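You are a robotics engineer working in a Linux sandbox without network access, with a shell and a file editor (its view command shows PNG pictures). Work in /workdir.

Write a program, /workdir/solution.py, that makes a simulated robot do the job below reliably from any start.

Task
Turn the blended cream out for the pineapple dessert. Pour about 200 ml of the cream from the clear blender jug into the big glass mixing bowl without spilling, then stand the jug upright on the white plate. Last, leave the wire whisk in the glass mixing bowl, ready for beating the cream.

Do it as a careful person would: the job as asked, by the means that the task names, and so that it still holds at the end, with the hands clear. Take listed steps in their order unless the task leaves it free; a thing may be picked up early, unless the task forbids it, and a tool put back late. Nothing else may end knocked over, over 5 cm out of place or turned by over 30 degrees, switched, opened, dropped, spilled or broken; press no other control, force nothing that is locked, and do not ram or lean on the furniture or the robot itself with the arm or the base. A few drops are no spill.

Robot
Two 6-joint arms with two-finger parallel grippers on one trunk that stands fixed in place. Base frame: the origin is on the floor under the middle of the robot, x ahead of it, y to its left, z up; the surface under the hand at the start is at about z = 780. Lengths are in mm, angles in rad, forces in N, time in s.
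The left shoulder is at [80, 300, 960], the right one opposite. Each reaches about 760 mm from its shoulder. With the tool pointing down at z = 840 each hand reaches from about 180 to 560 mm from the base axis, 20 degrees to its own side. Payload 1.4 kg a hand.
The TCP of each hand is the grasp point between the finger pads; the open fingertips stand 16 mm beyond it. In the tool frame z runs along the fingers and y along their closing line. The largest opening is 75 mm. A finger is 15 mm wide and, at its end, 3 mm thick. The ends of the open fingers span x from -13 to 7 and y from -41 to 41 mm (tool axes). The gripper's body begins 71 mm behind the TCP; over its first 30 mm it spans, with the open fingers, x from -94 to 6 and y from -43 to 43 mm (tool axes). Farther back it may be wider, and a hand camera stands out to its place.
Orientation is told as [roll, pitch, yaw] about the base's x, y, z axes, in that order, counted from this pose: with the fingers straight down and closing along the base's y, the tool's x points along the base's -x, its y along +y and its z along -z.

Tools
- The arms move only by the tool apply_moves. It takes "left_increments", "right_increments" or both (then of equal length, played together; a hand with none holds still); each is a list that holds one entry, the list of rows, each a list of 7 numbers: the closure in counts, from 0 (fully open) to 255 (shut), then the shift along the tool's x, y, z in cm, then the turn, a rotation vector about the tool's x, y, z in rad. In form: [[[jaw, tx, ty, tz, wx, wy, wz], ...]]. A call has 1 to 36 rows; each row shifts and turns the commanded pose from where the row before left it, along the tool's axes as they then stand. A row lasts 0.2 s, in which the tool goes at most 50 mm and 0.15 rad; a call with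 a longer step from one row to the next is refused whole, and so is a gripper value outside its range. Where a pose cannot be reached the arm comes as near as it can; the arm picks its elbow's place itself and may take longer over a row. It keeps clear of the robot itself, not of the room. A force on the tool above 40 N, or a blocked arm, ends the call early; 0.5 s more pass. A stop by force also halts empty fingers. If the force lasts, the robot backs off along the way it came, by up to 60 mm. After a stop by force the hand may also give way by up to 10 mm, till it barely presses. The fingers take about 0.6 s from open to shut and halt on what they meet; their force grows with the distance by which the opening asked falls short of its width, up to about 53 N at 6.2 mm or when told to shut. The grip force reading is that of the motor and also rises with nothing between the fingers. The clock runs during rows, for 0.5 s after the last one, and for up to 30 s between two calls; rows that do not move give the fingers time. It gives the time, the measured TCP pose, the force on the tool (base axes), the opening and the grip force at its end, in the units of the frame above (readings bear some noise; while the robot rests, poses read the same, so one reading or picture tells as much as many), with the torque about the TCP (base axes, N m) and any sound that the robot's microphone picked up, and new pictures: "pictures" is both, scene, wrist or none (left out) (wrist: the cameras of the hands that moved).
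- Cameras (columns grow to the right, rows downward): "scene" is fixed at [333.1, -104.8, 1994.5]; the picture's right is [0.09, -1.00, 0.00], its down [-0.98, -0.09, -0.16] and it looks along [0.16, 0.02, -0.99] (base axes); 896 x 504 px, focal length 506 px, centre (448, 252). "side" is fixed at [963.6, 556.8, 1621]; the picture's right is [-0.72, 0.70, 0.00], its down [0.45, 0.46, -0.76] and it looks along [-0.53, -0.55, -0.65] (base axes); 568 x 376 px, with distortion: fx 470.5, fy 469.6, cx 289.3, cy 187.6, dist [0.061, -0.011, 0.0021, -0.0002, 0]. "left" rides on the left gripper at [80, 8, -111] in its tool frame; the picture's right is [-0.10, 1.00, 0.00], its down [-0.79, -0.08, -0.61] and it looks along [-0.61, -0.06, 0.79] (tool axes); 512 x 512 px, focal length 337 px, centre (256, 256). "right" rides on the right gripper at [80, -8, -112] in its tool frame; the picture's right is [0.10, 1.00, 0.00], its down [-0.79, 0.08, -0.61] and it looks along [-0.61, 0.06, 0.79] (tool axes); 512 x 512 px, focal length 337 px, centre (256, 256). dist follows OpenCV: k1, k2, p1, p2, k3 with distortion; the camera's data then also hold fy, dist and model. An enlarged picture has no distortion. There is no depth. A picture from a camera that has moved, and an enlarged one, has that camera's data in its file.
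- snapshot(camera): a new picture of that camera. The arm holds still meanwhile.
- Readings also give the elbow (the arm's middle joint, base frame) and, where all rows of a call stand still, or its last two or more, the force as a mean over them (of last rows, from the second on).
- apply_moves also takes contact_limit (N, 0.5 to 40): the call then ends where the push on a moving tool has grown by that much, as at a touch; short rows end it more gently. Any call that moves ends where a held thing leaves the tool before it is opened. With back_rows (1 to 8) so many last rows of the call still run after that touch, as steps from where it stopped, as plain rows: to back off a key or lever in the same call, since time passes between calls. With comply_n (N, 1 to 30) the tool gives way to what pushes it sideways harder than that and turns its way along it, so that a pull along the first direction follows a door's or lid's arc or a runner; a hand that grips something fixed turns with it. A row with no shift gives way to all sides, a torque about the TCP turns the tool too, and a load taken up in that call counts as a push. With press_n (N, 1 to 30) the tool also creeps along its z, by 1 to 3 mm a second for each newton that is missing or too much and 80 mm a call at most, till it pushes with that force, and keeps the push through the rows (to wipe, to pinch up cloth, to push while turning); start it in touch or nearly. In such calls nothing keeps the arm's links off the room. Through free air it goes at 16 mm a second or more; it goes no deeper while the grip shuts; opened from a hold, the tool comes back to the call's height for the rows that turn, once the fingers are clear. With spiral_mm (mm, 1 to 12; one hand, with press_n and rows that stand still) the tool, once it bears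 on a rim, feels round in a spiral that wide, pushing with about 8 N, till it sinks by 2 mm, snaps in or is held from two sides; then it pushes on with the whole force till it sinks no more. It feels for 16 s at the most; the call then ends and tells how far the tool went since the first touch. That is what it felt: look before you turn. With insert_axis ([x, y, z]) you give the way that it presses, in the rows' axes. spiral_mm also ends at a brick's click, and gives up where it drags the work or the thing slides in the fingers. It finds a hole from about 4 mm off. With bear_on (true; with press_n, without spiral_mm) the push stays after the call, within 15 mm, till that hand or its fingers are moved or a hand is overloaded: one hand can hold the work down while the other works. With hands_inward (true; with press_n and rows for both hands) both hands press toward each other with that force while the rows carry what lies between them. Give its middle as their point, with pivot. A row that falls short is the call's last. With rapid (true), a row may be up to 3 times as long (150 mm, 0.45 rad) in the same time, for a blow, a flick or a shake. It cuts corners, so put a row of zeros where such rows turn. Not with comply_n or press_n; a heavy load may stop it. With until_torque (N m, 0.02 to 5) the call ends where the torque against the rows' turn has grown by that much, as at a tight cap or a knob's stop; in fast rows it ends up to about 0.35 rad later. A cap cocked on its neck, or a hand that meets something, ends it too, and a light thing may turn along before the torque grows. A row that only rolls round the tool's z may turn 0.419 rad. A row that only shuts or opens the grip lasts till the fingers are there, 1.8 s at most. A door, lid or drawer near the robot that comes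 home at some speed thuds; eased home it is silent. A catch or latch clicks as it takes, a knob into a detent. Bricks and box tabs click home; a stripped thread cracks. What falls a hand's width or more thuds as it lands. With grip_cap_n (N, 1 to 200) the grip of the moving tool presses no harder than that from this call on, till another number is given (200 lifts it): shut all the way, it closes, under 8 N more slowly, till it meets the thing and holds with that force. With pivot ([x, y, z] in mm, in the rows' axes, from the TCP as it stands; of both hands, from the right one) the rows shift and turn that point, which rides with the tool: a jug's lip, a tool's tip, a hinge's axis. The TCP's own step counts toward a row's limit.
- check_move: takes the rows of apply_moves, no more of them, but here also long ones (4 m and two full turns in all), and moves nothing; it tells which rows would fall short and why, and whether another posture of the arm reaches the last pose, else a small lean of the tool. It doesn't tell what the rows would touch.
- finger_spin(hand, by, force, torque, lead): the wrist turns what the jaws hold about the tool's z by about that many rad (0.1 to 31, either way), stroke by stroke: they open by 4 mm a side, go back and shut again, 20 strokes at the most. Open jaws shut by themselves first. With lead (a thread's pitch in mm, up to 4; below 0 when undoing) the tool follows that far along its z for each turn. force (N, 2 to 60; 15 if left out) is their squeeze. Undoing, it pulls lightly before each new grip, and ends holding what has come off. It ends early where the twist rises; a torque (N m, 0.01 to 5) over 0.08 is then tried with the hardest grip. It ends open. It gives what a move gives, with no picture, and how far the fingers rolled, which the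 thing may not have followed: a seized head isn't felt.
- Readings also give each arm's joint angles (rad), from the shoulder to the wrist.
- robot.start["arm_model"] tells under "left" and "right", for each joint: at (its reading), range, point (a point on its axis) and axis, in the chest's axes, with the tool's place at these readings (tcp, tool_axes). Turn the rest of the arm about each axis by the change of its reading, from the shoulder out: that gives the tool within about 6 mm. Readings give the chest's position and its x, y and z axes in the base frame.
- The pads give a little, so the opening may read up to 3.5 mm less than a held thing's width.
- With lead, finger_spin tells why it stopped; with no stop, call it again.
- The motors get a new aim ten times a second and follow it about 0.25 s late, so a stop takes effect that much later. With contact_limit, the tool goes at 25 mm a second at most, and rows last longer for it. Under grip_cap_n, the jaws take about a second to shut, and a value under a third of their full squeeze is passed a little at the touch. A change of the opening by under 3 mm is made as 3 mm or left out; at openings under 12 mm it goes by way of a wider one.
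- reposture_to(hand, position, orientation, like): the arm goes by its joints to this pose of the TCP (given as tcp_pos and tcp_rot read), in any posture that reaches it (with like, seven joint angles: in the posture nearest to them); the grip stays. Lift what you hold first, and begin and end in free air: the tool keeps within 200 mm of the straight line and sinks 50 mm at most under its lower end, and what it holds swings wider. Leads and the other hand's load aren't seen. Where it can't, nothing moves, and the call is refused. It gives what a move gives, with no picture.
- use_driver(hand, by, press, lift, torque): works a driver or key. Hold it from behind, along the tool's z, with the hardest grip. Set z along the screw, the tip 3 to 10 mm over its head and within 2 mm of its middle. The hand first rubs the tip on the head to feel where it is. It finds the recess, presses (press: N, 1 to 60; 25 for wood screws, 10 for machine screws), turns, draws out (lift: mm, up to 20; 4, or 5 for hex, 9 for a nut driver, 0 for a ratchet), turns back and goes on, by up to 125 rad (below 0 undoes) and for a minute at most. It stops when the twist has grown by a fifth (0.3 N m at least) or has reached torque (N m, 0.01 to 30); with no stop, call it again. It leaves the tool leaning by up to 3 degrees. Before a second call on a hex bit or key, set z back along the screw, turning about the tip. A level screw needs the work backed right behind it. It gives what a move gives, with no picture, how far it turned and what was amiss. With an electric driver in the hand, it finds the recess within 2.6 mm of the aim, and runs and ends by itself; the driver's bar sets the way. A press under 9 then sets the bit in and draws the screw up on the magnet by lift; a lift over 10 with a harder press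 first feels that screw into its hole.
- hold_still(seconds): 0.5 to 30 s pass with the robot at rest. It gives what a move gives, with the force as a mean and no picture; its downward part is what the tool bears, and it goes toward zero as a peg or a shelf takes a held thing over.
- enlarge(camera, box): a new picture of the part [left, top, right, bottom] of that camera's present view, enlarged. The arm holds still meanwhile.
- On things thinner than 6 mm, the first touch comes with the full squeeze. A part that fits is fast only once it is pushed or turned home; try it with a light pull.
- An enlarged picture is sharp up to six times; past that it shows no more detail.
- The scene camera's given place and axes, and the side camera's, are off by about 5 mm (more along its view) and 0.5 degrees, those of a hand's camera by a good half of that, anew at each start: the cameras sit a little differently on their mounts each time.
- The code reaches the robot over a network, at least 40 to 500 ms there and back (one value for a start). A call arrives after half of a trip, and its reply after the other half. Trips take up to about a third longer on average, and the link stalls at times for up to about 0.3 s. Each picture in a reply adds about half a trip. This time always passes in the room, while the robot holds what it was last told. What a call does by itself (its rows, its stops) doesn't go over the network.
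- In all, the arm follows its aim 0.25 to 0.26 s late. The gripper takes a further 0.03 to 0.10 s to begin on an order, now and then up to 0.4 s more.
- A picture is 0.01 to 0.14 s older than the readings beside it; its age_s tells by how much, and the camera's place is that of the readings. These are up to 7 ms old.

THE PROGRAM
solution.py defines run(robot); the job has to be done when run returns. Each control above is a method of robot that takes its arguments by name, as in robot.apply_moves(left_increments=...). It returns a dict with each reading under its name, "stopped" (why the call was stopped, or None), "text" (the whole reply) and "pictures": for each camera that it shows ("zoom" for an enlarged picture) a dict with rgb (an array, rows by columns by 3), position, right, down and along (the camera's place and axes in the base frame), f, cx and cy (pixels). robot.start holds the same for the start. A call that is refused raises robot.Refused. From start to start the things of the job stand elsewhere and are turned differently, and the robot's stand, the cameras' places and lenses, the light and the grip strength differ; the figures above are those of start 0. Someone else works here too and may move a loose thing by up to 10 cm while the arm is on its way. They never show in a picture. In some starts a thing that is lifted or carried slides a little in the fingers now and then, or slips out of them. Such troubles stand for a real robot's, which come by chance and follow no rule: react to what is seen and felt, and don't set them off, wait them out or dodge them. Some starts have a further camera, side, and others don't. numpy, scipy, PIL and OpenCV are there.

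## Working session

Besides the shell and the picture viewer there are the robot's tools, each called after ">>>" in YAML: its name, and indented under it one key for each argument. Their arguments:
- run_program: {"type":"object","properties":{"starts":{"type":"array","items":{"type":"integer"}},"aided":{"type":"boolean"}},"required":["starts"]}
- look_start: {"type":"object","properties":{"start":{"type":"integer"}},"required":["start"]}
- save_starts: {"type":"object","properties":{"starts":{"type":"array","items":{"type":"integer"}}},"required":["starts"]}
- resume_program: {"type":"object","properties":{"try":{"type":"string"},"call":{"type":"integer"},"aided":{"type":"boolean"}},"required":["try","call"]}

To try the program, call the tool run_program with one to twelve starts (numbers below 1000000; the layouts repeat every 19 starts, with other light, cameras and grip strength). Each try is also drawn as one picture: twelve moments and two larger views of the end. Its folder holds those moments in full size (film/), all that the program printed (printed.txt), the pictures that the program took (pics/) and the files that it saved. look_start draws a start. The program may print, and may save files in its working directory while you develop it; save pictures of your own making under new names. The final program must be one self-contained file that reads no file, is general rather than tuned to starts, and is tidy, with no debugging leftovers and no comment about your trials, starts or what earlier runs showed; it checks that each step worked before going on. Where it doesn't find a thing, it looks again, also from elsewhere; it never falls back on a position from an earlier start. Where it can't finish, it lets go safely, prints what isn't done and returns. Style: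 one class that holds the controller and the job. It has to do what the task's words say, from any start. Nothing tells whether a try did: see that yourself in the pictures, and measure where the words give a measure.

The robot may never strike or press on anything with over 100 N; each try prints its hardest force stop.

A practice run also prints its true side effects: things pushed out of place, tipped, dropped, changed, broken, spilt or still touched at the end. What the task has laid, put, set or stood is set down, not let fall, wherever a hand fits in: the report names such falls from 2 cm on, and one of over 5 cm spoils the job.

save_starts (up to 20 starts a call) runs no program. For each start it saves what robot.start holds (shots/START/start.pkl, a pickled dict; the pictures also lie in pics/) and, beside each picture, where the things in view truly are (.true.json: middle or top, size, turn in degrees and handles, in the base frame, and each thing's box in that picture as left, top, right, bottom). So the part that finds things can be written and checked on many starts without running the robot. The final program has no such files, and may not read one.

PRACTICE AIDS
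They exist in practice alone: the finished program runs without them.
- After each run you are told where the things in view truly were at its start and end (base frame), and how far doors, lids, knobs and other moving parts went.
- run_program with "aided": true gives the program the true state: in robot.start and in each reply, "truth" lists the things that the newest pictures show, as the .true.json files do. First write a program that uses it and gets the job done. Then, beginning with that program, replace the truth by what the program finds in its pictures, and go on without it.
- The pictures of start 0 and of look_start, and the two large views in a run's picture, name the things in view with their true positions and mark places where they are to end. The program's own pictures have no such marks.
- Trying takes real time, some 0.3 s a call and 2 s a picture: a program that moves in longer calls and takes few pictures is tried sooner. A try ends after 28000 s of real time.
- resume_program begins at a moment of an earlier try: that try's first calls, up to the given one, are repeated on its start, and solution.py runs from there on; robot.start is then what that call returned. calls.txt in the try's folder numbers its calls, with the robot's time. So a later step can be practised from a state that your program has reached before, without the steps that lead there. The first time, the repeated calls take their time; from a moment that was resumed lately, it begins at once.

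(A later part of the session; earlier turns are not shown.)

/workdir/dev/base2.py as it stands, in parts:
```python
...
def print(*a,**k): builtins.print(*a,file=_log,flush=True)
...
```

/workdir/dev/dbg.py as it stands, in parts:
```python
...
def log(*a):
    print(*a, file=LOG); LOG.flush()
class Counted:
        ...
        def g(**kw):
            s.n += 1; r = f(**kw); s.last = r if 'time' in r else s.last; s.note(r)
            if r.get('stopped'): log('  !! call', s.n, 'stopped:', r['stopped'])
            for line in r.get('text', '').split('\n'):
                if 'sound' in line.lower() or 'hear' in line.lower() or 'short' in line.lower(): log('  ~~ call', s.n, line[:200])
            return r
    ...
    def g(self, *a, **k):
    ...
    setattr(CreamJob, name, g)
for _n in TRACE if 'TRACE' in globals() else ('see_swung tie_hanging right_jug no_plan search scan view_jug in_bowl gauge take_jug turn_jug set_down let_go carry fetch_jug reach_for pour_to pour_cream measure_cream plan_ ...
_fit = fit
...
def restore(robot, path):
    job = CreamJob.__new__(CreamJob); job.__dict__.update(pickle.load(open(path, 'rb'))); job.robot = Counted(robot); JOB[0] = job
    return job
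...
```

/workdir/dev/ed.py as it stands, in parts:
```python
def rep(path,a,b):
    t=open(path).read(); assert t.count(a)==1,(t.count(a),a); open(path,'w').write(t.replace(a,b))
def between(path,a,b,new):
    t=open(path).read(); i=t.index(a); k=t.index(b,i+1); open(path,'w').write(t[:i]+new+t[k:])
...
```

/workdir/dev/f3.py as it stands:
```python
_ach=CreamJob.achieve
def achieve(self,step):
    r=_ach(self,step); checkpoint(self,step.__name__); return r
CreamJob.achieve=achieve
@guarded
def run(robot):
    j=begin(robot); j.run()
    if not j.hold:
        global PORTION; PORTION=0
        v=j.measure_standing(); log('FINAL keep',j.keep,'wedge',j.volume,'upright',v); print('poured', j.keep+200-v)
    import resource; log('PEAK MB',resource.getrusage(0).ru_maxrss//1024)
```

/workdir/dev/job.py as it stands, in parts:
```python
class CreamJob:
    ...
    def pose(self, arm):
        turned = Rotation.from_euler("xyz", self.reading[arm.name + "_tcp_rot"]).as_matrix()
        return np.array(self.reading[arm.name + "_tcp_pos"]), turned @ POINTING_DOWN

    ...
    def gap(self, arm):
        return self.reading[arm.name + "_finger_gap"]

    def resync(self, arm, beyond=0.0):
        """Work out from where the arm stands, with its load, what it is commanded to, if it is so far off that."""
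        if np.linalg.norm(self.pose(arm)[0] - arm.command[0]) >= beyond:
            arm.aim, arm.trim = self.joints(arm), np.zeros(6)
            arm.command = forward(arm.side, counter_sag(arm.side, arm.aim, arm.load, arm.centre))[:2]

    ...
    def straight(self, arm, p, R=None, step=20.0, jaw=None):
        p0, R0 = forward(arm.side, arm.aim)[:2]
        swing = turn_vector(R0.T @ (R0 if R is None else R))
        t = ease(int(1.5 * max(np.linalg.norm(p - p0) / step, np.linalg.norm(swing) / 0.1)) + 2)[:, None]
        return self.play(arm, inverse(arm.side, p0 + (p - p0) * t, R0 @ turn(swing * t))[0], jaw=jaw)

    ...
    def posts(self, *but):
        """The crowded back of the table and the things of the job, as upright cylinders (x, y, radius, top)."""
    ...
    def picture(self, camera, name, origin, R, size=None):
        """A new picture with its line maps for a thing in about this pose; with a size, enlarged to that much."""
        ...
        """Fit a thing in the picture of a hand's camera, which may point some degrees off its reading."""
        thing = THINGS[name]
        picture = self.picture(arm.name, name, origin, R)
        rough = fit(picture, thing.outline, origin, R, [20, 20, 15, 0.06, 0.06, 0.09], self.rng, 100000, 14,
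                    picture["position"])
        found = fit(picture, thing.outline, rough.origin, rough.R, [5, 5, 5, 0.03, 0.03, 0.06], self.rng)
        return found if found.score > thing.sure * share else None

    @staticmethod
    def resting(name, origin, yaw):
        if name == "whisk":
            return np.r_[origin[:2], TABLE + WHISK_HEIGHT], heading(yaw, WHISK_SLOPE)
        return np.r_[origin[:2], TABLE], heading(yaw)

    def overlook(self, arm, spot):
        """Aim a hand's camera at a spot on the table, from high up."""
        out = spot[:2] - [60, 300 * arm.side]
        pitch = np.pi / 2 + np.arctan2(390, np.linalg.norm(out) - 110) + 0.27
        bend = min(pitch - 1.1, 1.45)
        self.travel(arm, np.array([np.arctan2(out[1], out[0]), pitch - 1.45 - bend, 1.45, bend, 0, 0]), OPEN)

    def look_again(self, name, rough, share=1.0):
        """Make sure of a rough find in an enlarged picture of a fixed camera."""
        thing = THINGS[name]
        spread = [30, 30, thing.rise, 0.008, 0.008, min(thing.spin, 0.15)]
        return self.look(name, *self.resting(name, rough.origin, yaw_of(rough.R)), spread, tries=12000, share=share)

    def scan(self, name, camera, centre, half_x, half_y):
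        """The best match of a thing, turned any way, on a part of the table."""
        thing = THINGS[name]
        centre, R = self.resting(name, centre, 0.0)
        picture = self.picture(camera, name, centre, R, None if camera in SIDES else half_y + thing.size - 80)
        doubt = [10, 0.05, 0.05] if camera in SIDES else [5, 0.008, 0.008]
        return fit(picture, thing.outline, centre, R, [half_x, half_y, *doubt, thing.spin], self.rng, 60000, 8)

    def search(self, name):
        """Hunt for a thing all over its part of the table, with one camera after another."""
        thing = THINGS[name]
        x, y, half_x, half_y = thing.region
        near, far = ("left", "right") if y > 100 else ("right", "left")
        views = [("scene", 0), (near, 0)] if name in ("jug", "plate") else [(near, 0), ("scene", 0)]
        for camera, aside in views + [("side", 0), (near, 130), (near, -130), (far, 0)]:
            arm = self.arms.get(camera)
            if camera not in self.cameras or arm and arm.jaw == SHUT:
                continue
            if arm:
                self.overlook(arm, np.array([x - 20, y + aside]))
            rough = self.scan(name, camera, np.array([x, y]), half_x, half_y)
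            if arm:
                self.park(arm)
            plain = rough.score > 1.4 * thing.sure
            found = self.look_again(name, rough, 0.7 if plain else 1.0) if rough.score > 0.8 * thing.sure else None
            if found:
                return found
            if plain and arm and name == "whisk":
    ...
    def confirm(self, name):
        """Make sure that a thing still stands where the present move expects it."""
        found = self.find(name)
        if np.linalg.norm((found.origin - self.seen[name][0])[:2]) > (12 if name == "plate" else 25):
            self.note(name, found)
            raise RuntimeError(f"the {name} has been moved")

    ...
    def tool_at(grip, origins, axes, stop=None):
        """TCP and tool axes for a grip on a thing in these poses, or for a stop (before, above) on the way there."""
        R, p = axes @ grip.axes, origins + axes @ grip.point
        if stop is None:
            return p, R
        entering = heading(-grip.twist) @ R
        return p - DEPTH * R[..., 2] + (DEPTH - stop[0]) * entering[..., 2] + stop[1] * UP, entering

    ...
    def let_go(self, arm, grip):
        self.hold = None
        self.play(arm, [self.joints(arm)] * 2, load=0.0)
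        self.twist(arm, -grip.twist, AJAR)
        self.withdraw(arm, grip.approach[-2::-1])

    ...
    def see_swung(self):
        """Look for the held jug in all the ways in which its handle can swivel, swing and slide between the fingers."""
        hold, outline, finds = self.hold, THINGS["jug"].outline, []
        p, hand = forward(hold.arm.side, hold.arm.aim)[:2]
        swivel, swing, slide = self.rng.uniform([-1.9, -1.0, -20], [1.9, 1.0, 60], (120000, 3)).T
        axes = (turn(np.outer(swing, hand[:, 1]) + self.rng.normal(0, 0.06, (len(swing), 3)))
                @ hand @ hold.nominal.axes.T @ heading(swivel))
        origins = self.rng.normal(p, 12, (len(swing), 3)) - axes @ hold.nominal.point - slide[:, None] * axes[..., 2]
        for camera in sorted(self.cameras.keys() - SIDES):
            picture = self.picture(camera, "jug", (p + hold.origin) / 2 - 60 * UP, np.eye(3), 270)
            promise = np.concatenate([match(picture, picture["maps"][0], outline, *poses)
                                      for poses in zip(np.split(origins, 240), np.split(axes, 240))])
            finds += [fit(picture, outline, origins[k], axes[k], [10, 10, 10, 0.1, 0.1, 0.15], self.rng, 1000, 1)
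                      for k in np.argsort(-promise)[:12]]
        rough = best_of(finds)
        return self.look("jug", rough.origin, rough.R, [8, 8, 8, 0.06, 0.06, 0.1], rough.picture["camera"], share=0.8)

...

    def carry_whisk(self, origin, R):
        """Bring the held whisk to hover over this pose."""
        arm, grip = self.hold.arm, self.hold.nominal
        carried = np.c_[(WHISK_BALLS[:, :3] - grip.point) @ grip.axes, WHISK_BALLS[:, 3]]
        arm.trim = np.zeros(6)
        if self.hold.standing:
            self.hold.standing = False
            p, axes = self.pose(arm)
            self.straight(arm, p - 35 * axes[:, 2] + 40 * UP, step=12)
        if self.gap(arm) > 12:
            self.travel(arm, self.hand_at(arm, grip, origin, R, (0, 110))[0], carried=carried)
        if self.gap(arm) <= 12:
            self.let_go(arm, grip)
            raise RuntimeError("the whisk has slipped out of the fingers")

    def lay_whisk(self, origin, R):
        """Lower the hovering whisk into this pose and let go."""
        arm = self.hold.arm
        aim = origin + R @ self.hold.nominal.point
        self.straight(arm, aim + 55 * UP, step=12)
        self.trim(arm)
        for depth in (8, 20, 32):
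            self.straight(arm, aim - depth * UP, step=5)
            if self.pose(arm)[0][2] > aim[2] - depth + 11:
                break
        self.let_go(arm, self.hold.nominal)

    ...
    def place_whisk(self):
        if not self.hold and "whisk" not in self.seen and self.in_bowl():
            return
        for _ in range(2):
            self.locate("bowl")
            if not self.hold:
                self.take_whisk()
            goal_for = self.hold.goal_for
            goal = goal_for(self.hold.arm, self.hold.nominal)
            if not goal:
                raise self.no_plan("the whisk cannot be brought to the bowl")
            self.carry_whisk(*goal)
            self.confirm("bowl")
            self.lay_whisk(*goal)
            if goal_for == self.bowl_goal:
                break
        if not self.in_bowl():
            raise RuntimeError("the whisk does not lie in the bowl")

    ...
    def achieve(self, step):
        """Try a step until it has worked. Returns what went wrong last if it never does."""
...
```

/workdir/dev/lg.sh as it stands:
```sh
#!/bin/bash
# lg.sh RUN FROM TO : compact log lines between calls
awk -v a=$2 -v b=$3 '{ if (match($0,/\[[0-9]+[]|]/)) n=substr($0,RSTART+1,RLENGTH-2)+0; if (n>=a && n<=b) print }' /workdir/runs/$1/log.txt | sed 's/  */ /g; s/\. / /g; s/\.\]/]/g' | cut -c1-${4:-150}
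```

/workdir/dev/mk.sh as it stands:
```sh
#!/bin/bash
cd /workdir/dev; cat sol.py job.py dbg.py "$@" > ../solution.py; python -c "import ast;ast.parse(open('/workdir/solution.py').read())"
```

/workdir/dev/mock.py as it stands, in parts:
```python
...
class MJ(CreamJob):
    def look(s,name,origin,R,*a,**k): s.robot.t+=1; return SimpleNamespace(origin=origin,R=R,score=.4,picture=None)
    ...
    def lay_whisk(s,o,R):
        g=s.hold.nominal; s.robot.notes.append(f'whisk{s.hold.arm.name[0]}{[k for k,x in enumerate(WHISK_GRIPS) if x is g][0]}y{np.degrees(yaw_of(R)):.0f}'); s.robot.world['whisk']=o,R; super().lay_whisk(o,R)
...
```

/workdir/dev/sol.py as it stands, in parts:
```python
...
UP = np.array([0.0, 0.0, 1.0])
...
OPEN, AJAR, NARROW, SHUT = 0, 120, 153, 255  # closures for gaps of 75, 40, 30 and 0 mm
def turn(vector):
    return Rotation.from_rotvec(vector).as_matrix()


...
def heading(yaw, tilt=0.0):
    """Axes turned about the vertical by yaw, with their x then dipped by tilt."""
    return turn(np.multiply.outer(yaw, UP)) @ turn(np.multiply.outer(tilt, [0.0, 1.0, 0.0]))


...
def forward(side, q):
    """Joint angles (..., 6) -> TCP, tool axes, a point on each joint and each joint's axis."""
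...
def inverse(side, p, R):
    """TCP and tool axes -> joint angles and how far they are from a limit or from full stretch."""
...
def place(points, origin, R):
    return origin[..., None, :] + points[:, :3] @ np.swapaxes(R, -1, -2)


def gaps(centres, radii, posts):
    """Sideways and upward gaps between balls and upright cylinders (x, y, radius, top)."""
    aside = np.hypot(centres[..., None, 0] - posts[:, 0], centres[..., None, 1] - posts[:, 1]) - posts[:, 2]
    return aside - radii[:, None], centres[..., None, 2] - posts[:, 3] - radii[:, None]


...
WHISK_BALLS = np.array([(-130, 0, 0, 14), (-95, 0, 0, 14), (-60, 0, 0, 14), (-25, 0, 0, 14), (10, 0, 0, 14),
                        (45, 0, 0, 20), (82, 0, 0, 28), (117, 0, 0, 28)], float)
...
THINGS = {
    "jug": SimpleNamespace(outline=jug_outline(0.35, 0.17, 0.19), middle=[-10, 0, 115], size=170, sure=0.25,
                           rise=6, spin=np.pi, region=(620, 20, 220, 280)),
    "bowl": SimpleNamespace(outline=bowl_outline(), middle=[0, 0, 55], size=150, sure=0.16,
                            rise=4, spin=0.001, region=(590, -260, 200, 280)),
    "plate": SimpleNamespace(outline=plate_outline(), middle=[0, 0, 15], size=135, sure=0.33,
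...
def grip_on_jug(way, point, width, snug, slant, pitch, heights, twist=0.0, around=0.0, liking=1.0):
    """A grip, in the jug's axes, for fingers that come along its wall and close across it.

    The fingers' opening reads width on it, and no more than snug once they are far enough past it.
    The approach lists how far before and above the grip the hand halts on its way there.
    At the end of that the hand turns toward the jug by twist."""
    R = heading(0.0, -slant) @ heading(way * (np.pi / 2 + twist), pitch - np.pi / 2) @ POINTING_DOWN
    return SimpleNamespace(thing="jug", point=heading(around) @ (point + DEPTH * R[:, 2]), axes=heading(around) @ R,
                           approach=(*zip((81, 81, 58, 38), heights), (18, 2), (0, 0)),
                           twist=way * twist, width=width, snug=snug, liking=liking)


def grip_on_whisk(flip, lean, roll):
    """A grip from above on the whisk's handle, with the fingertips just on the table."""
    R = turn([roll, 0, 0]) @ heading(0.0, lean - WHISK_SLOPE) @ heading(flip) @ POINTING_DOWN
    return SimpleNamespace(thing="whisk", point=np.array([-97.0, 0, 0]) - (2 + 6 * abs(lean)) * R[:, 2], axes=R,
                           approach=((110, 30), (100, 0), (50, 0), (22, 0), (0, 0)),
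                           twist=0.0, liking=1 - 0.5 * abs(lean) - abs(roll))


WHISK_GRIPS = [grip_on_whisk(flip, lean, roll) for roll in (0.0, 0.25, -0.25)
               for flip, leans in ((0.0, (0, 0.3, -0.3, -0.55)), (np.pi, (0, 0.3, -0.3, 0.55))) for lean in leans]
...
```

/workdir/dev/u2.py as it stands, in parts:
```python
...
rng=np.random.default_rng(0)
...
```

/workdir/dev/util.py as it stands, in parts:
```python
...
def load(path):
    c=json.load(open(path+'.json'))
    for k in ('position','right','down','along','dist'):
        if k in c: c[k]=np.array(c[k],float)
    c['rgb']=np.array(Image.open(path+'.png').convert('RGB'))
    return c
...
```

View /tmp/a.png

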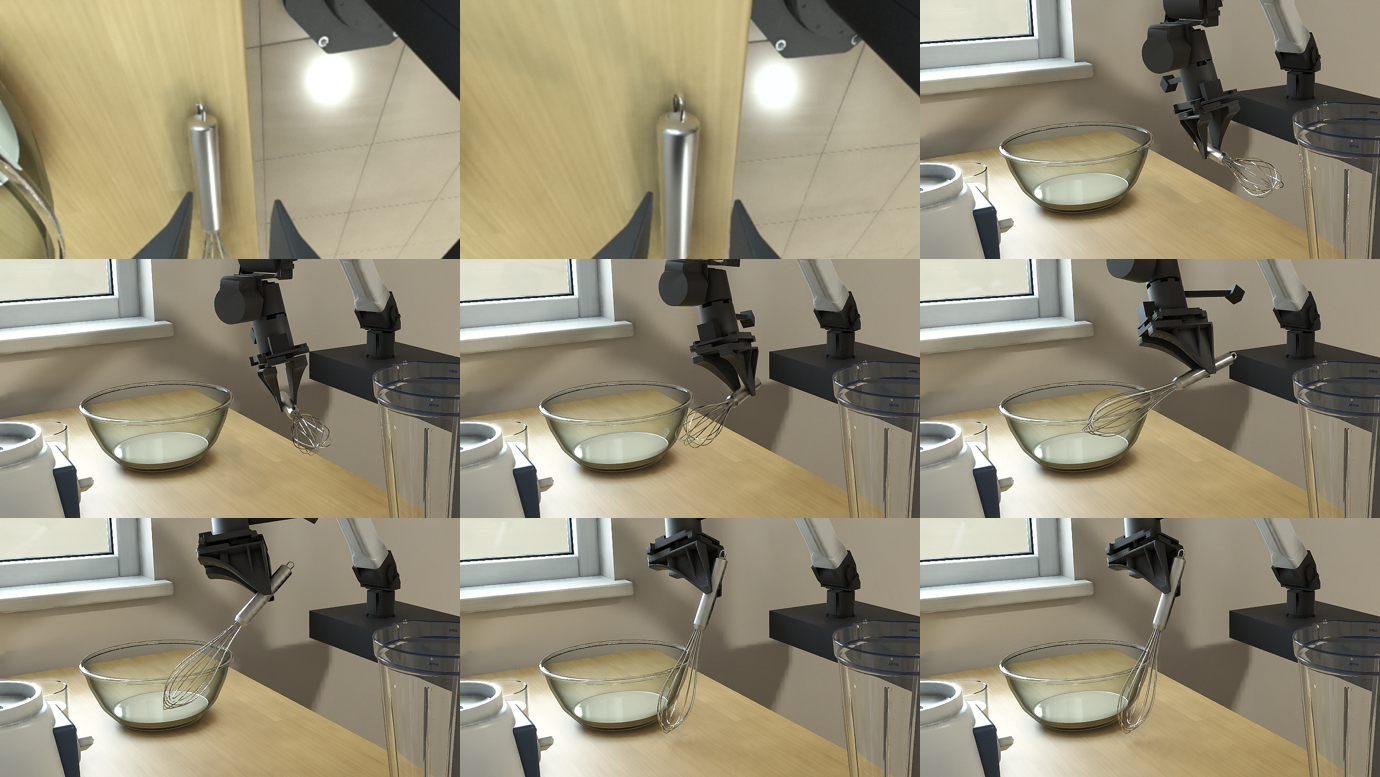

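```bash
cd /workdir/dev; cp sol.py sol_065.py; cp job.py job_065.py; cat ed.py; ./lg.sh 065_start3011 138 162 170; cat mock.py
```

```text
def rep(path,a,b):
    t=open(path).read(); assert t.count(a)==1,(t.count(a),a); open(path,'w').write(t.replace(a,b))
def between(path,a,b,new):
    t=open(path).read(); i=t.index(a); k=t.index(b,i+1); open(path,'w').write(t[:i]+new+t[k:])
S,J='/workdir/dev/sol.py','/workdir/dev/job.py'
 [138] fit near jug left (579 -102 777 y83.3 t7.1 s-0.8) 0.287 d [ 5 -2 -1] [-0.5 -0.2 0.3]
 [139] left at [ 535 -190 947] err [-1 0 2] [-0.2 0.2 0.2] lag 5 gap 40.0 F [-7.9, 10.8, 0.6]
 [140] left at [ 555 -193 936] err [-1 -1 3] [-0.7 -0.5 0.3] lag 8 gap 40.0 F [-5.5, 6.9, 0.6]
 [141] left at [ 574 -195 931] err [ 0 -0 1] [-0.2 -0.2 0.1] lag 8 gap 40.0 F [-9.2, 13.5, 2.9]
 reach_for -> True
 [142] left at [ 577 -190 932] err [4 5 2] [ 2.1 -0.8 0.9] lag 9 gap 14.7 F [-1.0, 0.5, 0.5]
 [143] left at [ 577 -193 930] err [3 2 0] [ 0.5 -0 0.2] lag 6 gap 29.9 F [-2.2, 1.1, 0.4]
 [144] left at [ 574 -198 912] err [ 0 -1 -19] [ 2.3 0.6 -0 ] lag 13 gap 29.9 F [8.3, -11.2, -3.7]
 [145] left at [ 576 -194 912] err [ 3 3 -18] [2.9 0.5 0.7] lag 12 gap 15.2 F [3.9, -5.0, 0.9]
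 [146] fit jug scene (578 -79 780 y83.1 t0.9 s0.1) 0.457 d [-8 -1 -0] [0 0.9 1.7]
 fetch_jug -> [515 319 817 y115.0 t0.0]
 [146|330s] set_down [515 319 817 y115.0 t0.0] plate
 [146|330s] carry [515 319 817 y115.0 t0.0]
 !! call 147 stopped: stopped in row 10 (left hand): the arm was blocked; the commanded pose is now the measured one
 [147] left at [ 570 -194 913] err [0 0 0] [ 0 -0 -0] lag 66 gap 15.2 F [1.9, -0.1, -2.7]
 !! RAISED the arm with the jug was stopped
[147|335s] place_jug
 [148] fit plate side (515 320 780 y2.4 t0.3 s0.1) 0.754 d [-0 0 -0] [ 0.1 0.3 -0.2]
 [148|335s] fetch_jug plate_goal
 fetch_jug -> [515 320 817 y115.0 t0.0]
 [148|335s] set_down [515 320 817 y115.0 t0.0] plate
 [148|335s] carry [515 320 817 y115.0 t0.0]
 [149] left at [575 216 944] err [ 2 -2 -5] [ 1.9 1.5 -0.9] lag 53 gap 15.2 F [-1.3, -0.7, -2.1]
 [150] fit jug scene (512 320 822 y113.9 t-0.3 s1.1) 0.453 d [2 2 5] [ 1.1 -0.3 -1.1]
 [151] fit plate scene (515 320 780 y3.6 t-0.4 s0.1) 0.640 d [0 0 0] [ 0.1 -0.4 1.2]
 [152] left at [574 217 910] err [ 1 0 -1] [ 2 0.9 -1 ] lag 1 gap 15.2 F [1.4, -0.3, 3.4]
 [153] fit jug scene (516 322 790 y112.7 t0.2 s-1.0) 0.447 d [ 2 -3 6] [-1 0.3 -1.3]
 [153|350s] let_go left HANDLE_GRIPS1
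 [154] left at [573 214 908] err [-0 -3 -2] [ 0.9 0.4 -1.1] lag 4 gap 15.2 F [-0.7, -1.1, 2.9]
 [155] left at [573 214 907] err [-1 -2 -4] [ 1.6 0.8 -1 ] lag 4 gap 29.9 F [0.2, -1.4, 2.1]
 [156] left at [569 222 900] err [ -3 3 -11] [ 2.2 2.3 -1.2] lag 12 gap 30.1 F [-3.9, 1.9, 2.5]
 [157] left at [569 224 898] err [ -4 5 -12] [ 2.3 2.4 -0.5] lag 13 gap 40.0 F [-1.1, 0.5, 1.7]
 [158] left at [555 217 892] err [ -2 6 -21] [ 3 3.7 -0.3] lag 22 gap 40.0 F [3.2, 0.1, -1.8]
 [159] left at [537 208 909] err [ -1 5 -17] [ 2.6 2.9 -0.3] lag 18 gap 40.0 F [3.6, -1.0, -1.7]
 [160] left at [520 198 928] err [ -1 3 -17] [ 2.6 2.9 -0.2] lag 17 gap 40.0 F [4.6, -1.7, -4.1]
 [161] left at [502 187 956] err [ 2 2 -16] [ 2.6 2.9 -0.2] lag 17 gap 40.0 F [3.4, -1.7, -2.6]
exec(open('u2.py').read()); exec(open('job.py').read())
import traceback,os
class Mock:
    class Refused(Exception): pass
    def __init__(s,i,shift=None,cam=None):
        s.start=pickle.load(open('../shots/0/start.pkl','rb')); s.t=0; s.n=0; s.r=dict(s.start); s.notes=[]; s.world={n:truepose(i,n) for n in NAMES}; s.V=275; s.minm=9; s.maxsag=0; s.minc=(999,'')
        if cam: s.start['pictures']={**{k:s.start['pictures'][k] for k in SIDES},**{k:v for k,v in cam.items() if k!='id'}}
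        for n,d in (shift or {}).items(): s.world[n]=(s.world[n][0]+d,s.world[n][1])
        s.cmd={h:(np.array(s.start[h+'_tcp_pos']),Rotation.from_euler('xyz',s.start[h+'_tcp_rot']).as_matrix()@POINTING_DOWN) for h in SIDES}
    def hold_still(s,seconds): s.t+=seconds; s.n+=1; return s.r
    def apply_moves(s,pictures=None,**kw):
        (k,rows),=kw.items(); h=k.split('_')[0]; rows=rows[0]; assert 1<=len(rows)<=36; p,R=s.cmd[h]; arm=s.job.arms[h]
        for r in rows:
            assert np.linalg.norm(r[1:4])<=5 and np.linalg.norm(r[4:])<=.15 and np.isfinite(r).all()
            p,R=p+R@np.array(r[1:4])*10,R@turn(r[4:]); m=inverse(arm.side,p,R)[1]; s.minm=min(s.minm,m)
        s.cmd[h]=p,R; s.t+=.2*len(rows)+.7; s.n+=1; s.r=dict(s.r); s.r['stopped']=None
        a,B=forward(arm.side,arm.aim)[:2]; s.r[h+'_tcp_pos']=a; s.r[h+'_tcp_rot']=Rotation.from_matrix(B@POINTING_DOWN.T).as_euler('xyz'); s.r[h+'_finger_gap']=getattr(s,'width',15) if rows[-1][0]==255 else 40
        return s.r
class MJ(CreamJob):
    def look(s,name,origin,R,*a,**k): s.robot.t+=1; return SimpleNamespace(origin=origin,R=R,score=.4,picture=None)
    def glimpse(s,name,origin,R,*a,**k): return s.look(name,origin,R)
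    def view_jug(s): return [s.locate('jug')]
    def search(s,name): o,R=s.robot.world[name]; return SimpleNamespace(origin=o,R=R,score=.4,picture=None)
    def measure_cream(s,jugs,up=None): return s.robot.V,.5
    def scan(s,name,*a): return s.search(name)
    def in_bowl(s): return np.linalg.norm((s.robot.world['whisk'][0]-s.robot.world['bowl'][0])[:2])<80
    def play(s,arm,path,load=None,jaw=None):
        path=np.array(path); held=[s.hold.nominal.thing] if s.hold else []
        m=np.minimum(path-LOWER,UPPER-path).min()
        if m<.02: s.robot.notes.append(f'!limit{m:.2f}@{sys._getframe(2).f_code.co_name}')
        if sys._getframe(1).f_code.co_name=='travel':
            c=clearance(arm.side,path,s.posts(*held)).min()
            if c<s.robot.minc[0]: s.robot.minc=(round(c),sys._getframe(2).f_code.co_name)
        r=super().play(arm,path,load,jaw)
        if s.hold and s.hold.nominal.thing=='jug' and hasattr(s.hold,'R') and sys._getframe(1).f_code.co_name=='move_jug': s.robot.dip=max(getattr(s.robot,'dip',0),abs(np.degrees(np.arcsin((forward(arm.side,path)[1]@s.hold.grip.axes.T)[:,2,1]))).max())
        s.robot.maxsag=max(s.robot.maxsag,np.linalg.norm(arm.command[0]-forward(arm.side,arm.aim)[0]))
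        if s.hold and s.hold.nominal.thing=='jug': s.robot.V=min(s.robot.V,volume_kept(s.hold.pose[4]) if s.hold.pose[4]>1 else 999)
        return r
    def take_jug(s,arm,grip): s.robot.notes.append(f'take{arm.name[0]}'+("+-"[int(grip.axes[1,2]<0)]+'S'*(grip.liking<1)+'0'*(grip.twist==0) if grip.width>12 else 'RIM')); s.robot.width=grip.width; super().take_jug(arm,grip)
    def no_plan(s,r): s.robot.notes.append('NP'); return super().no_plan(r)
    def pour_to(s,y,t): s.robot.notes.append('P%.0f'%np.degrees(y)); return super().pour_to(y,t)
    def take_whisk(s): s.robot.width=18; super().take_whisk()
    def set_down(s,g,*a): s.robot.notes.append('down%s(%d,%d,%d)'%('' if s.bearing_ease(s.hold.arm,s.hold.grip,g[:3],heading(g[3]))>-.2 else '!',*g[:2],np.degrees(g[3]))); super().set_down(g,*a)
    def lay_whisk(s,o,R):
        g=s.hold.nominal; s.robot.notes.append(f'whisk{s.hold.arm.name[0]}{[k for k,x in enumerate(WHISK_GRIPS) if x is g][0]}y{np.degrees(yaw_of(R)):.0f}'); s.robot.world['whisk']=o,R; super().lay_whisk(o,R)
def go(i,shift=None,cam=None):
    r=Mock(i,shift,cam); j=MJ(r); r.job=j; t=time.time(); import io,contextlib; b=io.StringIO()
    try:
        with contextlib.redirect_stdout(b): j.run()
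        if os.environ.get("SHOW"): print(b.getvalue()[:-90])
    except Exception as e: print(i,"EXC",repr(e),traceback.extract_tb(e.__traceback__)[-1][1:3])
    out=b.getvalue().strip(); ok=out.startswith('The cream')
    return ok,f"{i} {shift or ''} {' '.join(r.notes)} V{r.V:.0f} t{r.t:.0f} n{r.n} m{r.minm:.2f} sag{r.maxsag:.0f} dip{getattr(r,'dip',0):.0f} c{r.minc} cpu{time.time()-t:.0f} "+('' if ok else out[:70])
if __name__=='__main__':
    for i in map(int,sys.argv[1:]) if sys.argv[1:] else range(19): print(go(i)[1],flush=True)
```

```bash
cd /workdir/dev; python - <<'E'
from ed import *
rep(J,'''        """Look for the held jug in all the ways in which its handle can swivel, swing and slide between the fingers."""
        hold, outline, finds = self.hold, THINGS["jug"].outline, []
        p, hand = forward(hold.arm.side, hold.arm.aim)[:2]
''','''        """Look for what is held in all the ways in which its handle can swivel, swing and slide between the fingers."""
        arm, grip, finds = self.hold.arm, self.hold.nominal, []
        name, outline = grip.thing, THINGS[grip.thing].outline
        p, hand = forward(arm.side, arm.aim)[:2]
        middle = p + hand @ grip.axes.T @ (THINGS[name].middle - grip.point)
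''')
rep(J,'''                @ hand @ hold.nominal.axes.T @ heading(swivel))
        origins = self.rng.normal(p, 12, (len(swing), 3)) - axes @ hold.nominal.point - slide[:, None] * axes[..., 2]
''','''                @ hand @ grip.axes.T @ turn(np.outer(swivel, grip.along)))
        origins = self.rng.normal(p, 12, (len(swing), 3)) - axes @ grip.point - slide[:, None] * (axes @ grip.along)
''')
rep(J,'''self.picture(camera, "jug", (p + hold.origin) / 2 - 60 * UP, np.eye(3), 270)''','''self.picture(camera, name, (p + middle) / 2 - 30 * UP - THINGS[name].middle, np.eye(3), 270)''')
rep(J,'''        return self.look("jug", rough.origin, rough.R, [8, 8, 8, 0.06, 0.06, 0.1], rough.picture["camera"], share=0.8)''',
'''        return self.look(name, rough.origin, rough.R, [8, 8, 8, 0.06, 0.06, 0.1], rough.picture["camera"], share=0.8)''')
rep(S,'''twist=way * twist, width=width, snug=snug, liking=liking)''','''along=UP, twist=way * twist, width=width, snug=snug, liking=liking)''')
rep(S,'''                           twist=0.0, liking=1 - 0.5''','''                           along=np.array([-1.0, 0, 0]), twist=0.0, liking=1 - 0.5''')
between(J,'    def carry_whisk(','    def lay_whisk(','''    @staticmethod
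    def aloft(arm, p, R):
        """A place for the TCP high enough over p for the whisk to pass the bowl's rim, or as high as the arm gets."""
        places = p + np.outer(np.arange(40, 190, 10), UP)
        return places[np.cumprod(inverse(arm.side, places[1:], R)[1] > 0.06).sum()]

    def carry_whisk(self, origin, R):
        """Bring the held whisk to hover over this pose."""
        arm, grip = self.hold.arm, self.hold.nominal
        arm.trim = np.zeros(6)
        p, axes = self.pose(arm)
        if self.hold.standing:
            self.hold.standing = False
            self.straight(arm, p - 35 * axes[:, 2] + 40 * UP, step=12)
        if self.gap(arm) > 12:
            self.straight(arm, self.aloft(arm, p - 35 * axes[:, 2], axes))
            p, axes = self.tool_at(grip, origin, R)
            self.travel(arm, inverse(arm.side, self.aloft(arm, p, axes), axes)[0],
                        carried=np.c_[(WHISK_BALLS[:, :3] - grip.point) @ grip.axes, WHISK_BALLS[:, 3]])
        if self.gap(arm) <= 12:
            self.let_go(arm, grip)
            raise RuntimeError("the whisk has slipped out of the fingers")

    def check_whisk(self):
        """Make sure that the whisk lies in the fingers as it was taken; if not, note how it does now."""
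        grip = self.hold.nominal
        p, hand = self.pose(self.hold.arm)
        R = hand @ grip.axes.T
        origin = p - R @ grip.point
        if self.look("whisk", origin, R, [10, 10, 10, 0.07, 0.07, 0.07], tries=12000, share=1.2):
            return
        found = self.see_swung()
        if found and found.score > 1.4 * THINGS["whisk"].sure:
            if np.linalg.norm(found.origin - origin + 92 * (found.R - R)[:, 0]) > 45:
                self.hold.nominal = SimpleNamespace(**{**vars(grip), "point": found.R.T @ (p - found.origin),
                                                       "axes": found.R.T @ hand})
                raise RuntimeError("the whisk has slid or swung round in the fingers")

''')
rep(J,'''            self.carry_whisk(*goal)
            self.confirm("bowl")
''','''            self.carry_whisk(*goal)
            self.check_whisk()
            self.confirm("bowl")
''')
E
sed -i 's/see_swung tie_hanging/see_swung check_whisk carry_whisk tie_hanging/' dbg.py
python - <<'E'
import re
t=open('/workdir/dev/mock.py').read()
t=t.replace("    def take_whisk(s): s.robot.width=18;","""    def carry_whisk(s,o,R):
        s.robot.minc=(999,''); super().carry_whisk(o,R); a=s.hold.arm; g=s.hold.nominal
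        s.robot.notes.append('hov%.0f/%.0f'%(forward(a.side,a.aim)[0][2]-(o+R@g.point)[2],s.robot.wroom))
    def travel(s,arm,goal,jaw=None,carried=np.zeros((0,4))):
        if len(carried):
            real=s.play
            def pl(arm,path,load=None,jaw=None):
                p,R=forward(arm.side,path)[:2]; s.robot.wroom=np.maximum(*gaps(place(carried,p,R),carried[:,3],s.posts())).min(); return real(arm,path,load,jaw)
            s.play=pl; super().travel(arm,goal,jaw,carried); del s.play
        else: super().travel(arm,goal,jaw,carried)
    def take_whisk(s): s.robot.width=18;""")
open('/workdir/dev/mock.py','w').write(t)
E
(python mock.py 0 1 2 3 4 5 6 7 8 9 > /tmp/m1 2>&1 &  python mock.py 10 11 12 13 14 15 16 17 18 > /tmp/m2 2>&1; wait); cat /tmp/m1 /tmp/m2 | sed 's/^\([0-9]*\) .*down[^ ]* /\1 /; s/ t[0-9]* n.*//' | cut -c1-150
```

```text
0 hov140/40 whiskr5y108 V73
1 hov180/79 whiskr2y77 V73
2 hov150/50 whiskr7y118 V73
3 hov140/42 whiskr5y112 V73
4 hov179/70 whiskr5y98 V73
5 hov130/32 whiskr5y-118 V73
6 hov150/51 whiskr5y114 V73
7 hov180/56 whiskr2y-87 V73
8 hov180/82 whiskr2y-67 V73
9 hov180/49 whiskl9y-105 hov130/31 whiskr15y122 V73
10 hov130/30 whiskr5y-108 V73
11 hov159/61 whiskr15y-114 V73
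12 hov130/30 whiskr7y-118 V73
13 hov120/22 whiskr5y-118 V73
14 hov150/52 whiskr18y-90 V73
15 hov170/57 whiskr5y98 V73
16 hov150/51 whiskr7y-108 V73
17 hov180/65 whiskr2y-87 V73
18 hov130/32 whiskr5y-108 V73
```

```bash
cd /workdir/dev; python - <<'E'
from ed import *
between(J,'    @staticmethod\n    def aloft(','    def check_whisk(','''    def aloft(self, p, R):
        """TCP and tool axes over these that raise the held whisk, tipped up if need be, well over the bowl's rim."""
        rises, tips = (a.ravel() for a in np.meshgrid(np.arange(40, 190, 10), np.arange(0, 0.45, 0.1)))
        places = p + np.outer(rises, UP)
        axes = turn(np.outer(tips, np.cross(R @ self.hold.nominal.axes[0], UP))) @ R
        strain = (0.08 - inverse(self.hold.arm.side, places, axes)[1]).clip(0)
        best = np.argmax(np.minimum(rises + 170 * tips, 180) - 30 * tips - 3000 * strain)
        return places[best], axes[best]

    def carry_whisk(self, origin, R):
        """Bring the held whisk to hover over this pose."""
        arm, grip = self.hold.arm, self.hold.nominal
        arm.trim = np.zeros(6)
        p, axes = self.pose(arm)
        if self.hold.standing:
            self.hold.standing = False
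            p = p - 35 * axes[:, 2]
            self.straight(arm, p + 40 * UP, step=12)
        if self.gap(arm) > 12:
            self.straight(arm, *self.aloft(p, axes))
            self.travel(arm, inverse(arm.side, *self.aloft(*self.tool_at(grip, origin, R)))[0],
                        carried=np.c_[(WHISK_BALLS[:, :3] - grip.point) @ grip.axes, WHISK_BALLS[:, 3]])
        if self.gap(arm) <= 12:
            self.let_go(arm, grip)
            raise RuntimeError("the whisk has slipped out of the fingers")

''')
rep(J,'''        aim = origin + R @ self.hold.nominal.point
        self.straight(arm, aim + 55 * UP, step=12)
''','''        aim, axes = self.tool_at(self.hold.nominal, origin, R)
        self.straight(arm, aim + 55 * UP, axes, step=12)
''')
E
(python mock.py 0 1 2 3 4 5 6 7 8 9 > /tmp/m1 2>&1 &  python mock.py 10 11 12 13 14 15 16 17 18 > /tmp/m2 2>&1; wait); cat /tmp/m1 /tmp/m2 | sed 's/^\([0-9]*\) .*down[^ ]* /\1 /; s/ t[0-9]* n.*//' | cut -c1-150
```

```text
0 hov140/40 whiskr5y108 V73
1 hov180/81 whiskr2y77 V73
2 hov150/49 whiskr7y118 V73
3 hov140/42 whiskr5y112 V73
4 hov170/63 whiskr5y98 V73
5 hov130/32 whiskr5y-118 V73
6 hov150/51 whiskr5y114 V73
7 hov180/56 whiskr2y-87 V73
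8 hov180/82 whiskr2y-67 V73
9 hov180/49 whiskl9y-105 hov130/31 whiskr15y122 V73
10 hov130/30 whiskr5y-108 V73
11 hov150/52 whiskr15y-114 V73
12 hov120/21 whiskr7y-118 V73
13 hov120/22 whiskr5y-118 V73
14 hov150/87 whiskr18y-90 V73
15 hov170/57 whiskr5y98 V73
16 hov150/50 whiskr7y-108 V73
17 hov180/69 whiskr2y-87 V73
18 hov130/32 whiskr5y-108 V73
```

```bash
cd /workdir/dev; python - <<'E'
from ed import *
between(J,'    def aloft(','    def carry_whisk(','''    def aloft(self, p, R):
        """TCP and tool axes over these, rolled about the held whisk if need be, that take it well over the bowl."""
        rises, rolls = (a.ravel() for a in np.meshgrid(np.arange(40, 190, 10), np.linspace(-0.6, 0.6, 13)))
        places, axes = p + np.outer(rises, UP), R @ turn(np.outer(rolls, self.hold.nominal.axes[0]))
        strain = (0.08 - inverse(self.hold.arm.side, places, axes)[1]).clip(0)
        best = np.argmax(rises - 40 * np.abs(rolls) - 3000 * strain)
        return places[best], axes[best]

''')
E
(python mock.py 0 1 2 3 4 5 6 7 8 9 > /tmp/m1 2>&1 &  python mock.py 10 11 12 13 14 15 16 17 18 > /tmp/m2 2>&1; wait); cat /tmp/m1 /tmp/m2 | sed 's/^\([0-9]*\) .*down[^ ]* /\1 /; s/ t[0-9]* n.*//' | cut -c1-150; grep -c '!limit' /tmp/m1 /tmp/m2
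```

```text
0 hov180/70 whiskr5y108 V73
1 hov180/82 whiskr2y77 V73
2 hov180/72 whiskr7y118 V73
3 hov180/55 whiskr5y112 V73
4 hov180/68 whiskr5y98 V73
5 hov180/79 whiskr5y-118 V73
6 hov180/76 whiskr5y114 V73
7 hov180/56 whiskr2y-87 V73
8 hov180/82 whiskr2y-67 V73
9 hov180/49 whiskl9y-105 hov180/66 whiskr15y122 V73
10 hov180/78 whiskr5y-108 V73
11 hov180/80 whiskr15y-114 V73
12 hov180/78 whiskr7y-118 V73
13 hov180/67 whiskr5y-118 V73
14 hov180/82 whiskr18y-90 V73
15 hov180/67 whiskr5y98 V73
16 hov180/79 whiskr7y-108 V73
17 hov180/73 whiskr2y-87 V73
18 hov180/78 whiskr5y-108 V73
/tmp/m1:0
/tmp/m2:0
```

```bash
cd /workdir/dev; tail -3 ../runs/066_start3010/calls.txt; cat > f7.py <<'E'
@guarded
def run(robot):
    j=restore(robot,'/workdir/runs/065_start3010/ck_place_jug.pkl')
    j.reading=robot.start
    arm=j.arms['right']; g=WHISK_GRIPS[2]
    if j.gap(arm)<25:
        arm.jaw=SHUT; j.resync(arm)
        j.hold=SimpleNamespace(arm=arm,nominal=g,goal_for=j.bowl_goal,standing=False,loose=False,home=j.seen.pop('whisk'))
        try: j.check_whisk()
        except RuntimeError as e: log('raised',e, j.hold.nominal.point, j.hold.nominal.axes[:,2])
    log(j.achieve(j.place_whisk))
E
./mk.sh f7.py
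```

```text
178 330.2 s enlarge
179 331.3 s apply_moves
180 331.4 s enlarge
```

>>> resume_program:
  try: "065_start3010"
  call: 158

```text
start 3010: the program ran to its end; ended at 310 s after 0 calls; force stops 0; side effects: whisk is still touched; picture: runs/067_start3010/film.png
truly, at the start (base frame, mm): blender jug middle [671.0, 76.0, 891.0], turned -19.0 degrees; glass mixing bowl middle [620.0, -170.0, 830.0], turned -90.0 degrees; side plate middle [502.0, 357.0, 790.0], turned 161.0 degrees; whisk middle [447.0, 8.0, 807.0], turned 83.0 degrees; teaspoon middle [792.0, 274.0, 834.0], turned -75.0 degrees; small black cup middle [798.0, 245.0, 808.0], turned -90.0 degrees; drinking glass middle [808.0, -140.0, 826.0], turned -90.0 degrees
truly, at the end (base frame, mm): blender jug middle [507.0, 374.0, 897.0], turned -102.0 degrees; glass mixing bowl middle [620.0, -170.0, 830.0], turned -90.0 degrees; side plate middle [502.0, 357.0, 790.0], turned 161.0 degrees; whisk middle [547.0, -53.0, 921.0], turned 16.0 degrees; blender speed dial middle [807.0, 59.0, 857.0], turned to 0.0 degrees (shut 0.0, open 135.0); drinking glass middle [808.0, -140.0, 826.0], turned -90.0 degrees; pulse button middle [813.0, 54.0, 818.0], slid to -0.0 (shut 0.0, open 3.0); blender base middle [895.0, 59.0, 857.0], turned -90.0 degrees
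truly, parts that move: blender speed dial turns from 0 (shut) to 135 (open) degrees: 0 at the start, 0 to 0 on the way, 0 at the end; pulse button slides from 0 (shut) to 3 (open) mm: -0 at the start, -0 to -0 on the way, -0 at the end
EXC
```

```bash
cd /workdir/dev; tail -8 ../runs/067_start3010/log.txt | cut -c1-200
```

```text
  File "solution.py", line 1570, in run
    try: f(robot)
         ~^^^^^^^
  File "solution.py", line 1587, in run
    j.hold=SimpleNamespace(arm=arm,nominal=g,goal_for=j.bowl_goal,standing=False,loose=False,home=j.seen.pop('whisk'))
                                                                                                  ~~~~~~~~~~^^^^^^^^^
KeyError: 'whisk'
```

```bash
cd /workdir/dev; sed -i "s/home=j.seen.pop('whisk')/home=j.resting('whisk',np.array([443.,7,0]),1.45)/" f7.py; ./mk.sh f7.py
```

```text
(no output)
```

>>> resume_program:
  try: "065_start3010"
  call: 158

```text
start 3010: the program ran to its end; ended at 364 s after 26 calls; force stops 0; side effects: none; picture: runs/068_start3010/film.png
truly, at the start (base frame, mm): blender jug middle [671.0, 76.0, 891.0], turned -19.0 degrees; glass mixing bowl middle [620.0, -170.0, 830.0], turned -90.0 degrees; side plate middle [502.0, 357.0, 790.0], turned 161.0 degrees; whisk middle [447.0, 8.0, 807.0], turned 83.0 degrees; teaspoon middle [792.0, 274.0, 834.0], turned -75.0 degrees; small black cup middle [798.0, 245.0, 808.0], turned -90.0 degrees; drinking glass middle [808.0, -140.0, 826.0], turned -90.0 degrees
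truly, at the end (base frame, mm): blender jug middle [507.0, 374.0, 897.0], turned -102.0 degrees; glass mixing bowl middle [620.0, -170.0, 830.0], turned -90.0 degrees; side plate middle [502.0, 357.0, 790.0], turned 161.0 degrees; whisk middle [569.0, -157.0, 869.0], turned -9.0 degrees
truly, parts that move: blender speed dial turns from 0 (shut) to 135 (open) degrees: 0 at the start, 0 to 0 on the way, 0 at the end; pulse button slides from 0 (shut) to 3 (open) mm: -0 at the start, -0 to -0 on the way, -0 at the end; jug safety pin slides from 0 (shut) to 5 (open) mm: -0 at the start, -0 to -0 on the way, -0 at the end
```

```bash
cd /workdir/dev; cat ../runs/068_start3010/log.txt | sed 's/  */ /g; s/\. / /g' | cut -c1-170
```

```text
[0|310s] check_whisk
 [1] fit whisk side (545 -104 950 y-67.4 t27.9 s21.7) 0.143 d [ -8 -15 -3.] [-4.4 -6.5 -2.7]
 [2] fit whisk scene (579 -107 925 y-64.9 t37.7 s29.4) 0.104 d [ 25 -0 -24.] [0.8 4.5 3.2]
 [2|310s] see_swung
 [5] fit whisk scene (540 -48 929 y-64.0 t85.2 s26.3) 0.483 d [-0 -2 1.] [0.4 1.7 1.4]
 see_swung -> (540 -48 929 y-64.0 t85.2 s26.3) 0.483
 !! RAISED the whisk has slid or swung round in the fingers
raised the whisk has slid or swung round in the fingers [-83.6 10.4 -11.8] [ 0.9 0 -0.4]
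[5|310s] place_whisk
 [6] fit bowl side (615 -170 776 y0.6 t0.3 s0.1) 0.153 d [ 1 -1 -4.] [0.1 0.3 0.4]
 [6|310s] scan bowl side [614.4, -168.94, 780.0] 120 120
 [7] fit bowl side (615 -169 780 y0.0 t0.2 s0.1) 0.148 d [ 0 -0 0.] [0.1 0.2 0 ]
 scan -> (615 -169 780 y0.0 t0.2 s0.1) 0.148
 [8] fit bowl side (615 -170 777 y0.0 t0.4 s0.1) 0.151 d [ 1 -1 -3.] [ 0.1 0.4 -0 ]
 [9] fit bowl scene (617 -165 782 y0.0 t-0.0 s0.2) 0.269 d [3 4 2.] [ 0.2 -0 -0 ]
 [9|310s] carry_whisk [552.26, -153.8, 863.67] <3x3>
 [11|338s] check_whisk
 [12] fit whisk side (546 -161 1026 y-15.9 t33.1 s5.5) 0.332 d [ -2 7 -14.] [8.3 5.6 1.5]
 [13] fit bowl side (615 -169 781 y-0.6 t-0.3 s0.2) 0.226 d [-2 -4 1.] [ 0.2 -0.3 -0.7]
 [13|338s] lay_whisk [552.26, -153.8, 863.67] <3x3>
 [14] right at [ 478 -142 948.] err [ 2 -12 2.] [-2.2 -0 -2.7] lag 13 gap 19.4 F [1.7, 1.5, 0.0]
 [15] right at [ 488 -133 918.] err [12 -3 35.] [ 0.7 -4.4 -1.3] lag 40 gap 19.4 F [-3.3, 0.5, 11.5]
 [15|348s] let_go right grip
 [16] right at [ 488 -135 920.] err [ 0 -2 2.] [-0.3 -0.3 0.1] lag 11 gap 19.4 F [2.0, 3.8, 1.4]
 [17] right at [ 488 -137 920.] err [ 1 -4 2.] [-0.3 -0.3 -0.3] lag 13 gap 30.3 F [0.0, 0.4, 0.5]
 [18] right at [ 488 -137 920.] err [ 1 -4 2.] [-0.3 -0.3 -0.3] lag 13 gap 30.3 F [-2.2, 0.6, 0.7]
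 [19] right at [ 489 -138 920.] err [ 1 -5 2.] [-0.3 -0.3 -0.4] lag 14 gap 39.4 F [-0.1, 0.9, 0.0]
 [20] right at [ 478 -145 932.] err [ 6 -15 -2.] [-2.4 -0.1 -2.8] lag 16 gap 39.4 F [5.0, 0.8, -1.3]
 [21] right at [ 461 -141 954.] err [ 7 -12 -0.] [-2.2 -0.2 -2.7] lag 14 gap 39.4 F [2.9, 0.8, -0.6]
 [22] right at [ 426 -134 986.] err [ 6 -10 -5.] [-2.5 0.1 -2.8] lag 13 gap 39.4 F [-0.5, -1.6, -2.2]
 [24|363s] in_bowl
 [25] fit bowl side (614 -168 782 y-0.8 t0.3 s0.4) 0.243 d [-3 -3 2.] [ 0.4 0.3 -0.8]
 [26] fit whisk side (563 -162 865 y-5.7 t28.3 s-4.1) 0.519 d [-45 6 -24.] [-1 1.6 -6.9]
 in_bowl -> True
None
```

```bash
cd /workdir; python - <<'E'
import glob,pickle,numpy as np,collections
c=collections.Counter()
for f in sorted(glob.glob('shots/*/start.pkl'),key=lambda f:int(f.split('/')[1])):
    s=pickle.load(open(f,'rb')); P=s['pictures']
    c[(tuple(np.round(P['scene']['position'],-2)),tuple(np.round(P['side']['position'],-2)) if 'side' in P else None)]+=1
print(sum(c.values()),'no side:',sum(v for k,v in c.items() if k[1] is None))
sc=collections.Counter()
for k,v in c.items(): sc[tuple(int(x) for x in k[0])]+=v
print(sc.most_common(40))
E
ls runs | wc -l; for d in runs/06[145]*; do ls $d/pics | grep -c side; done | tr '\n' ' '
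```

```text
119 no side: 0
[((900, 800, 1200), 9), ((800, 900, 1300), 6), ((900, 800, 1300), 5), ((600, 900, 1200), 4), ((800, 900, 1200), 4), ((1000, 800, 1200), 4), ((900, 900, 1200), 3), ((700, 900, 1300), 3), ((-100, 1200, 1400), 3), ((1000, 700, 1200), 3), ((800, 700, 1300), 3), ((800, 800, 1400), 3), ((800, 800, 1300), 3), ((700, 800, 1200), 2), ((900, 800, 1400), 2), ((900, 700, 1300), 2), ((700, 900, 1200), 2), ((800, 800, 1200), 2), ((900, 700, 1400), 2), ((700, 800, 1300), 2), ((300, -100, 2000), 1), ((1100, 600, 1200), 1), ((300, -400, 1900), 1), ((300, 400, 1900), 1), ((200, 1100, 1500), 1), ((300, 100, 1900), 1), ((0, 900, 1300), 1), ((100, 0, 1900), 1), ((-200, 1100, 1400), 1), ((300, 0, 2000), 1), ((200, -200, 1900), 1), ((0, 800, 1300), 1), ((500, 100, 1900), 1), ((0, 900, 1200), 1), ((100, -100, 2300), 1), ((800, 800, 1100), 1), ((900, 700, 1200), 1), ((1000, -700, 1300), 1), ((300, 100, 2000), 1), ((600, -400, 1900), 1)]
152
2 2 2 2 2 2 2 2 2 2 2 2 2 2 2 2 2 2 2 2 
```

```bash
cd /workdir; python - <<'E'
import glob,pickle,numpy as np
top=[];sh=[]
for f in sorted(glob.glob('shots/*/start.pkl'),key=lambda f:int(f.split('/')[1])):
    s=pickle.load(open(f,'rb')); P=s['pictures']; n=int(f.split('/')[1])
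    (top if P['scene']['along'][2]<-.8 else sh).append((n,n%19,round(float(P['scene']['along'][2]),2),round(float(P['side']['along'][2]),2)))
print(top); print(len(sh), sh[:14])
E
cd dev; cat > f8.py <<'E'
_begin=begin
def begin(robot):
    robot.start['pictures'].pop('side',None)
    return _begin(robot)
E
./mk.sh f8.py f3.py
```

```text
[(0, 0, -0.99, -0.65), (4, 4, -0.94, -0.96), (5, 5, -0.94, -0.97), (13, 13, -0.98, -0.71), (17, 17, -0.94, -0.95), (24, 5, -0.99, -0.93), (32, 13, -0.95, -0.94), (1001, 13, -0.98, -0.67), (1007, 0, -0.97, -0.93), (1012, 5, -0.99, -0.58), (1013, 6, -0.95, -0.92), (1019, 12, -0.98, -0.78), (2000, 5, -0.97, -0.96), (2008, 13, -0.95, -0.93), (2018, 4, -0.91, -0.92), (2019, 5, -0.93, -0.93), (2020, 6, -0.99, -0.77), (2027, 13, -0.98, -0.91), (2037, 4, -0.94, -0.96), (2038, 5, -0.94, -0.92), (2046, 13, -0.98, -0.75), (2052, 0, -0.98, -0.98), (2057, 5, -0.98, -0.97)]
96 [(1, 1, -0.26, -0.98), (2, 2, -0.25, -0.97), (3, 3, -0.34, -0.97), (6, 6, -0.24, -0.98), (7, 7, -0.41, -0.96), (8, 8, -0.3, -0.93), (9, 9, -0.38, -0.97), (10, 10, -0.36, -0.97), (11, 11, -0.35, -0.99), (12, 12, -0.31, -0.95), (14, 14, -0.44, -0.91), (15, 15, -0.45, -0.94), (16, 16, -0.22, -0.92), (18, 18, -0.37, -0.95)]
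```

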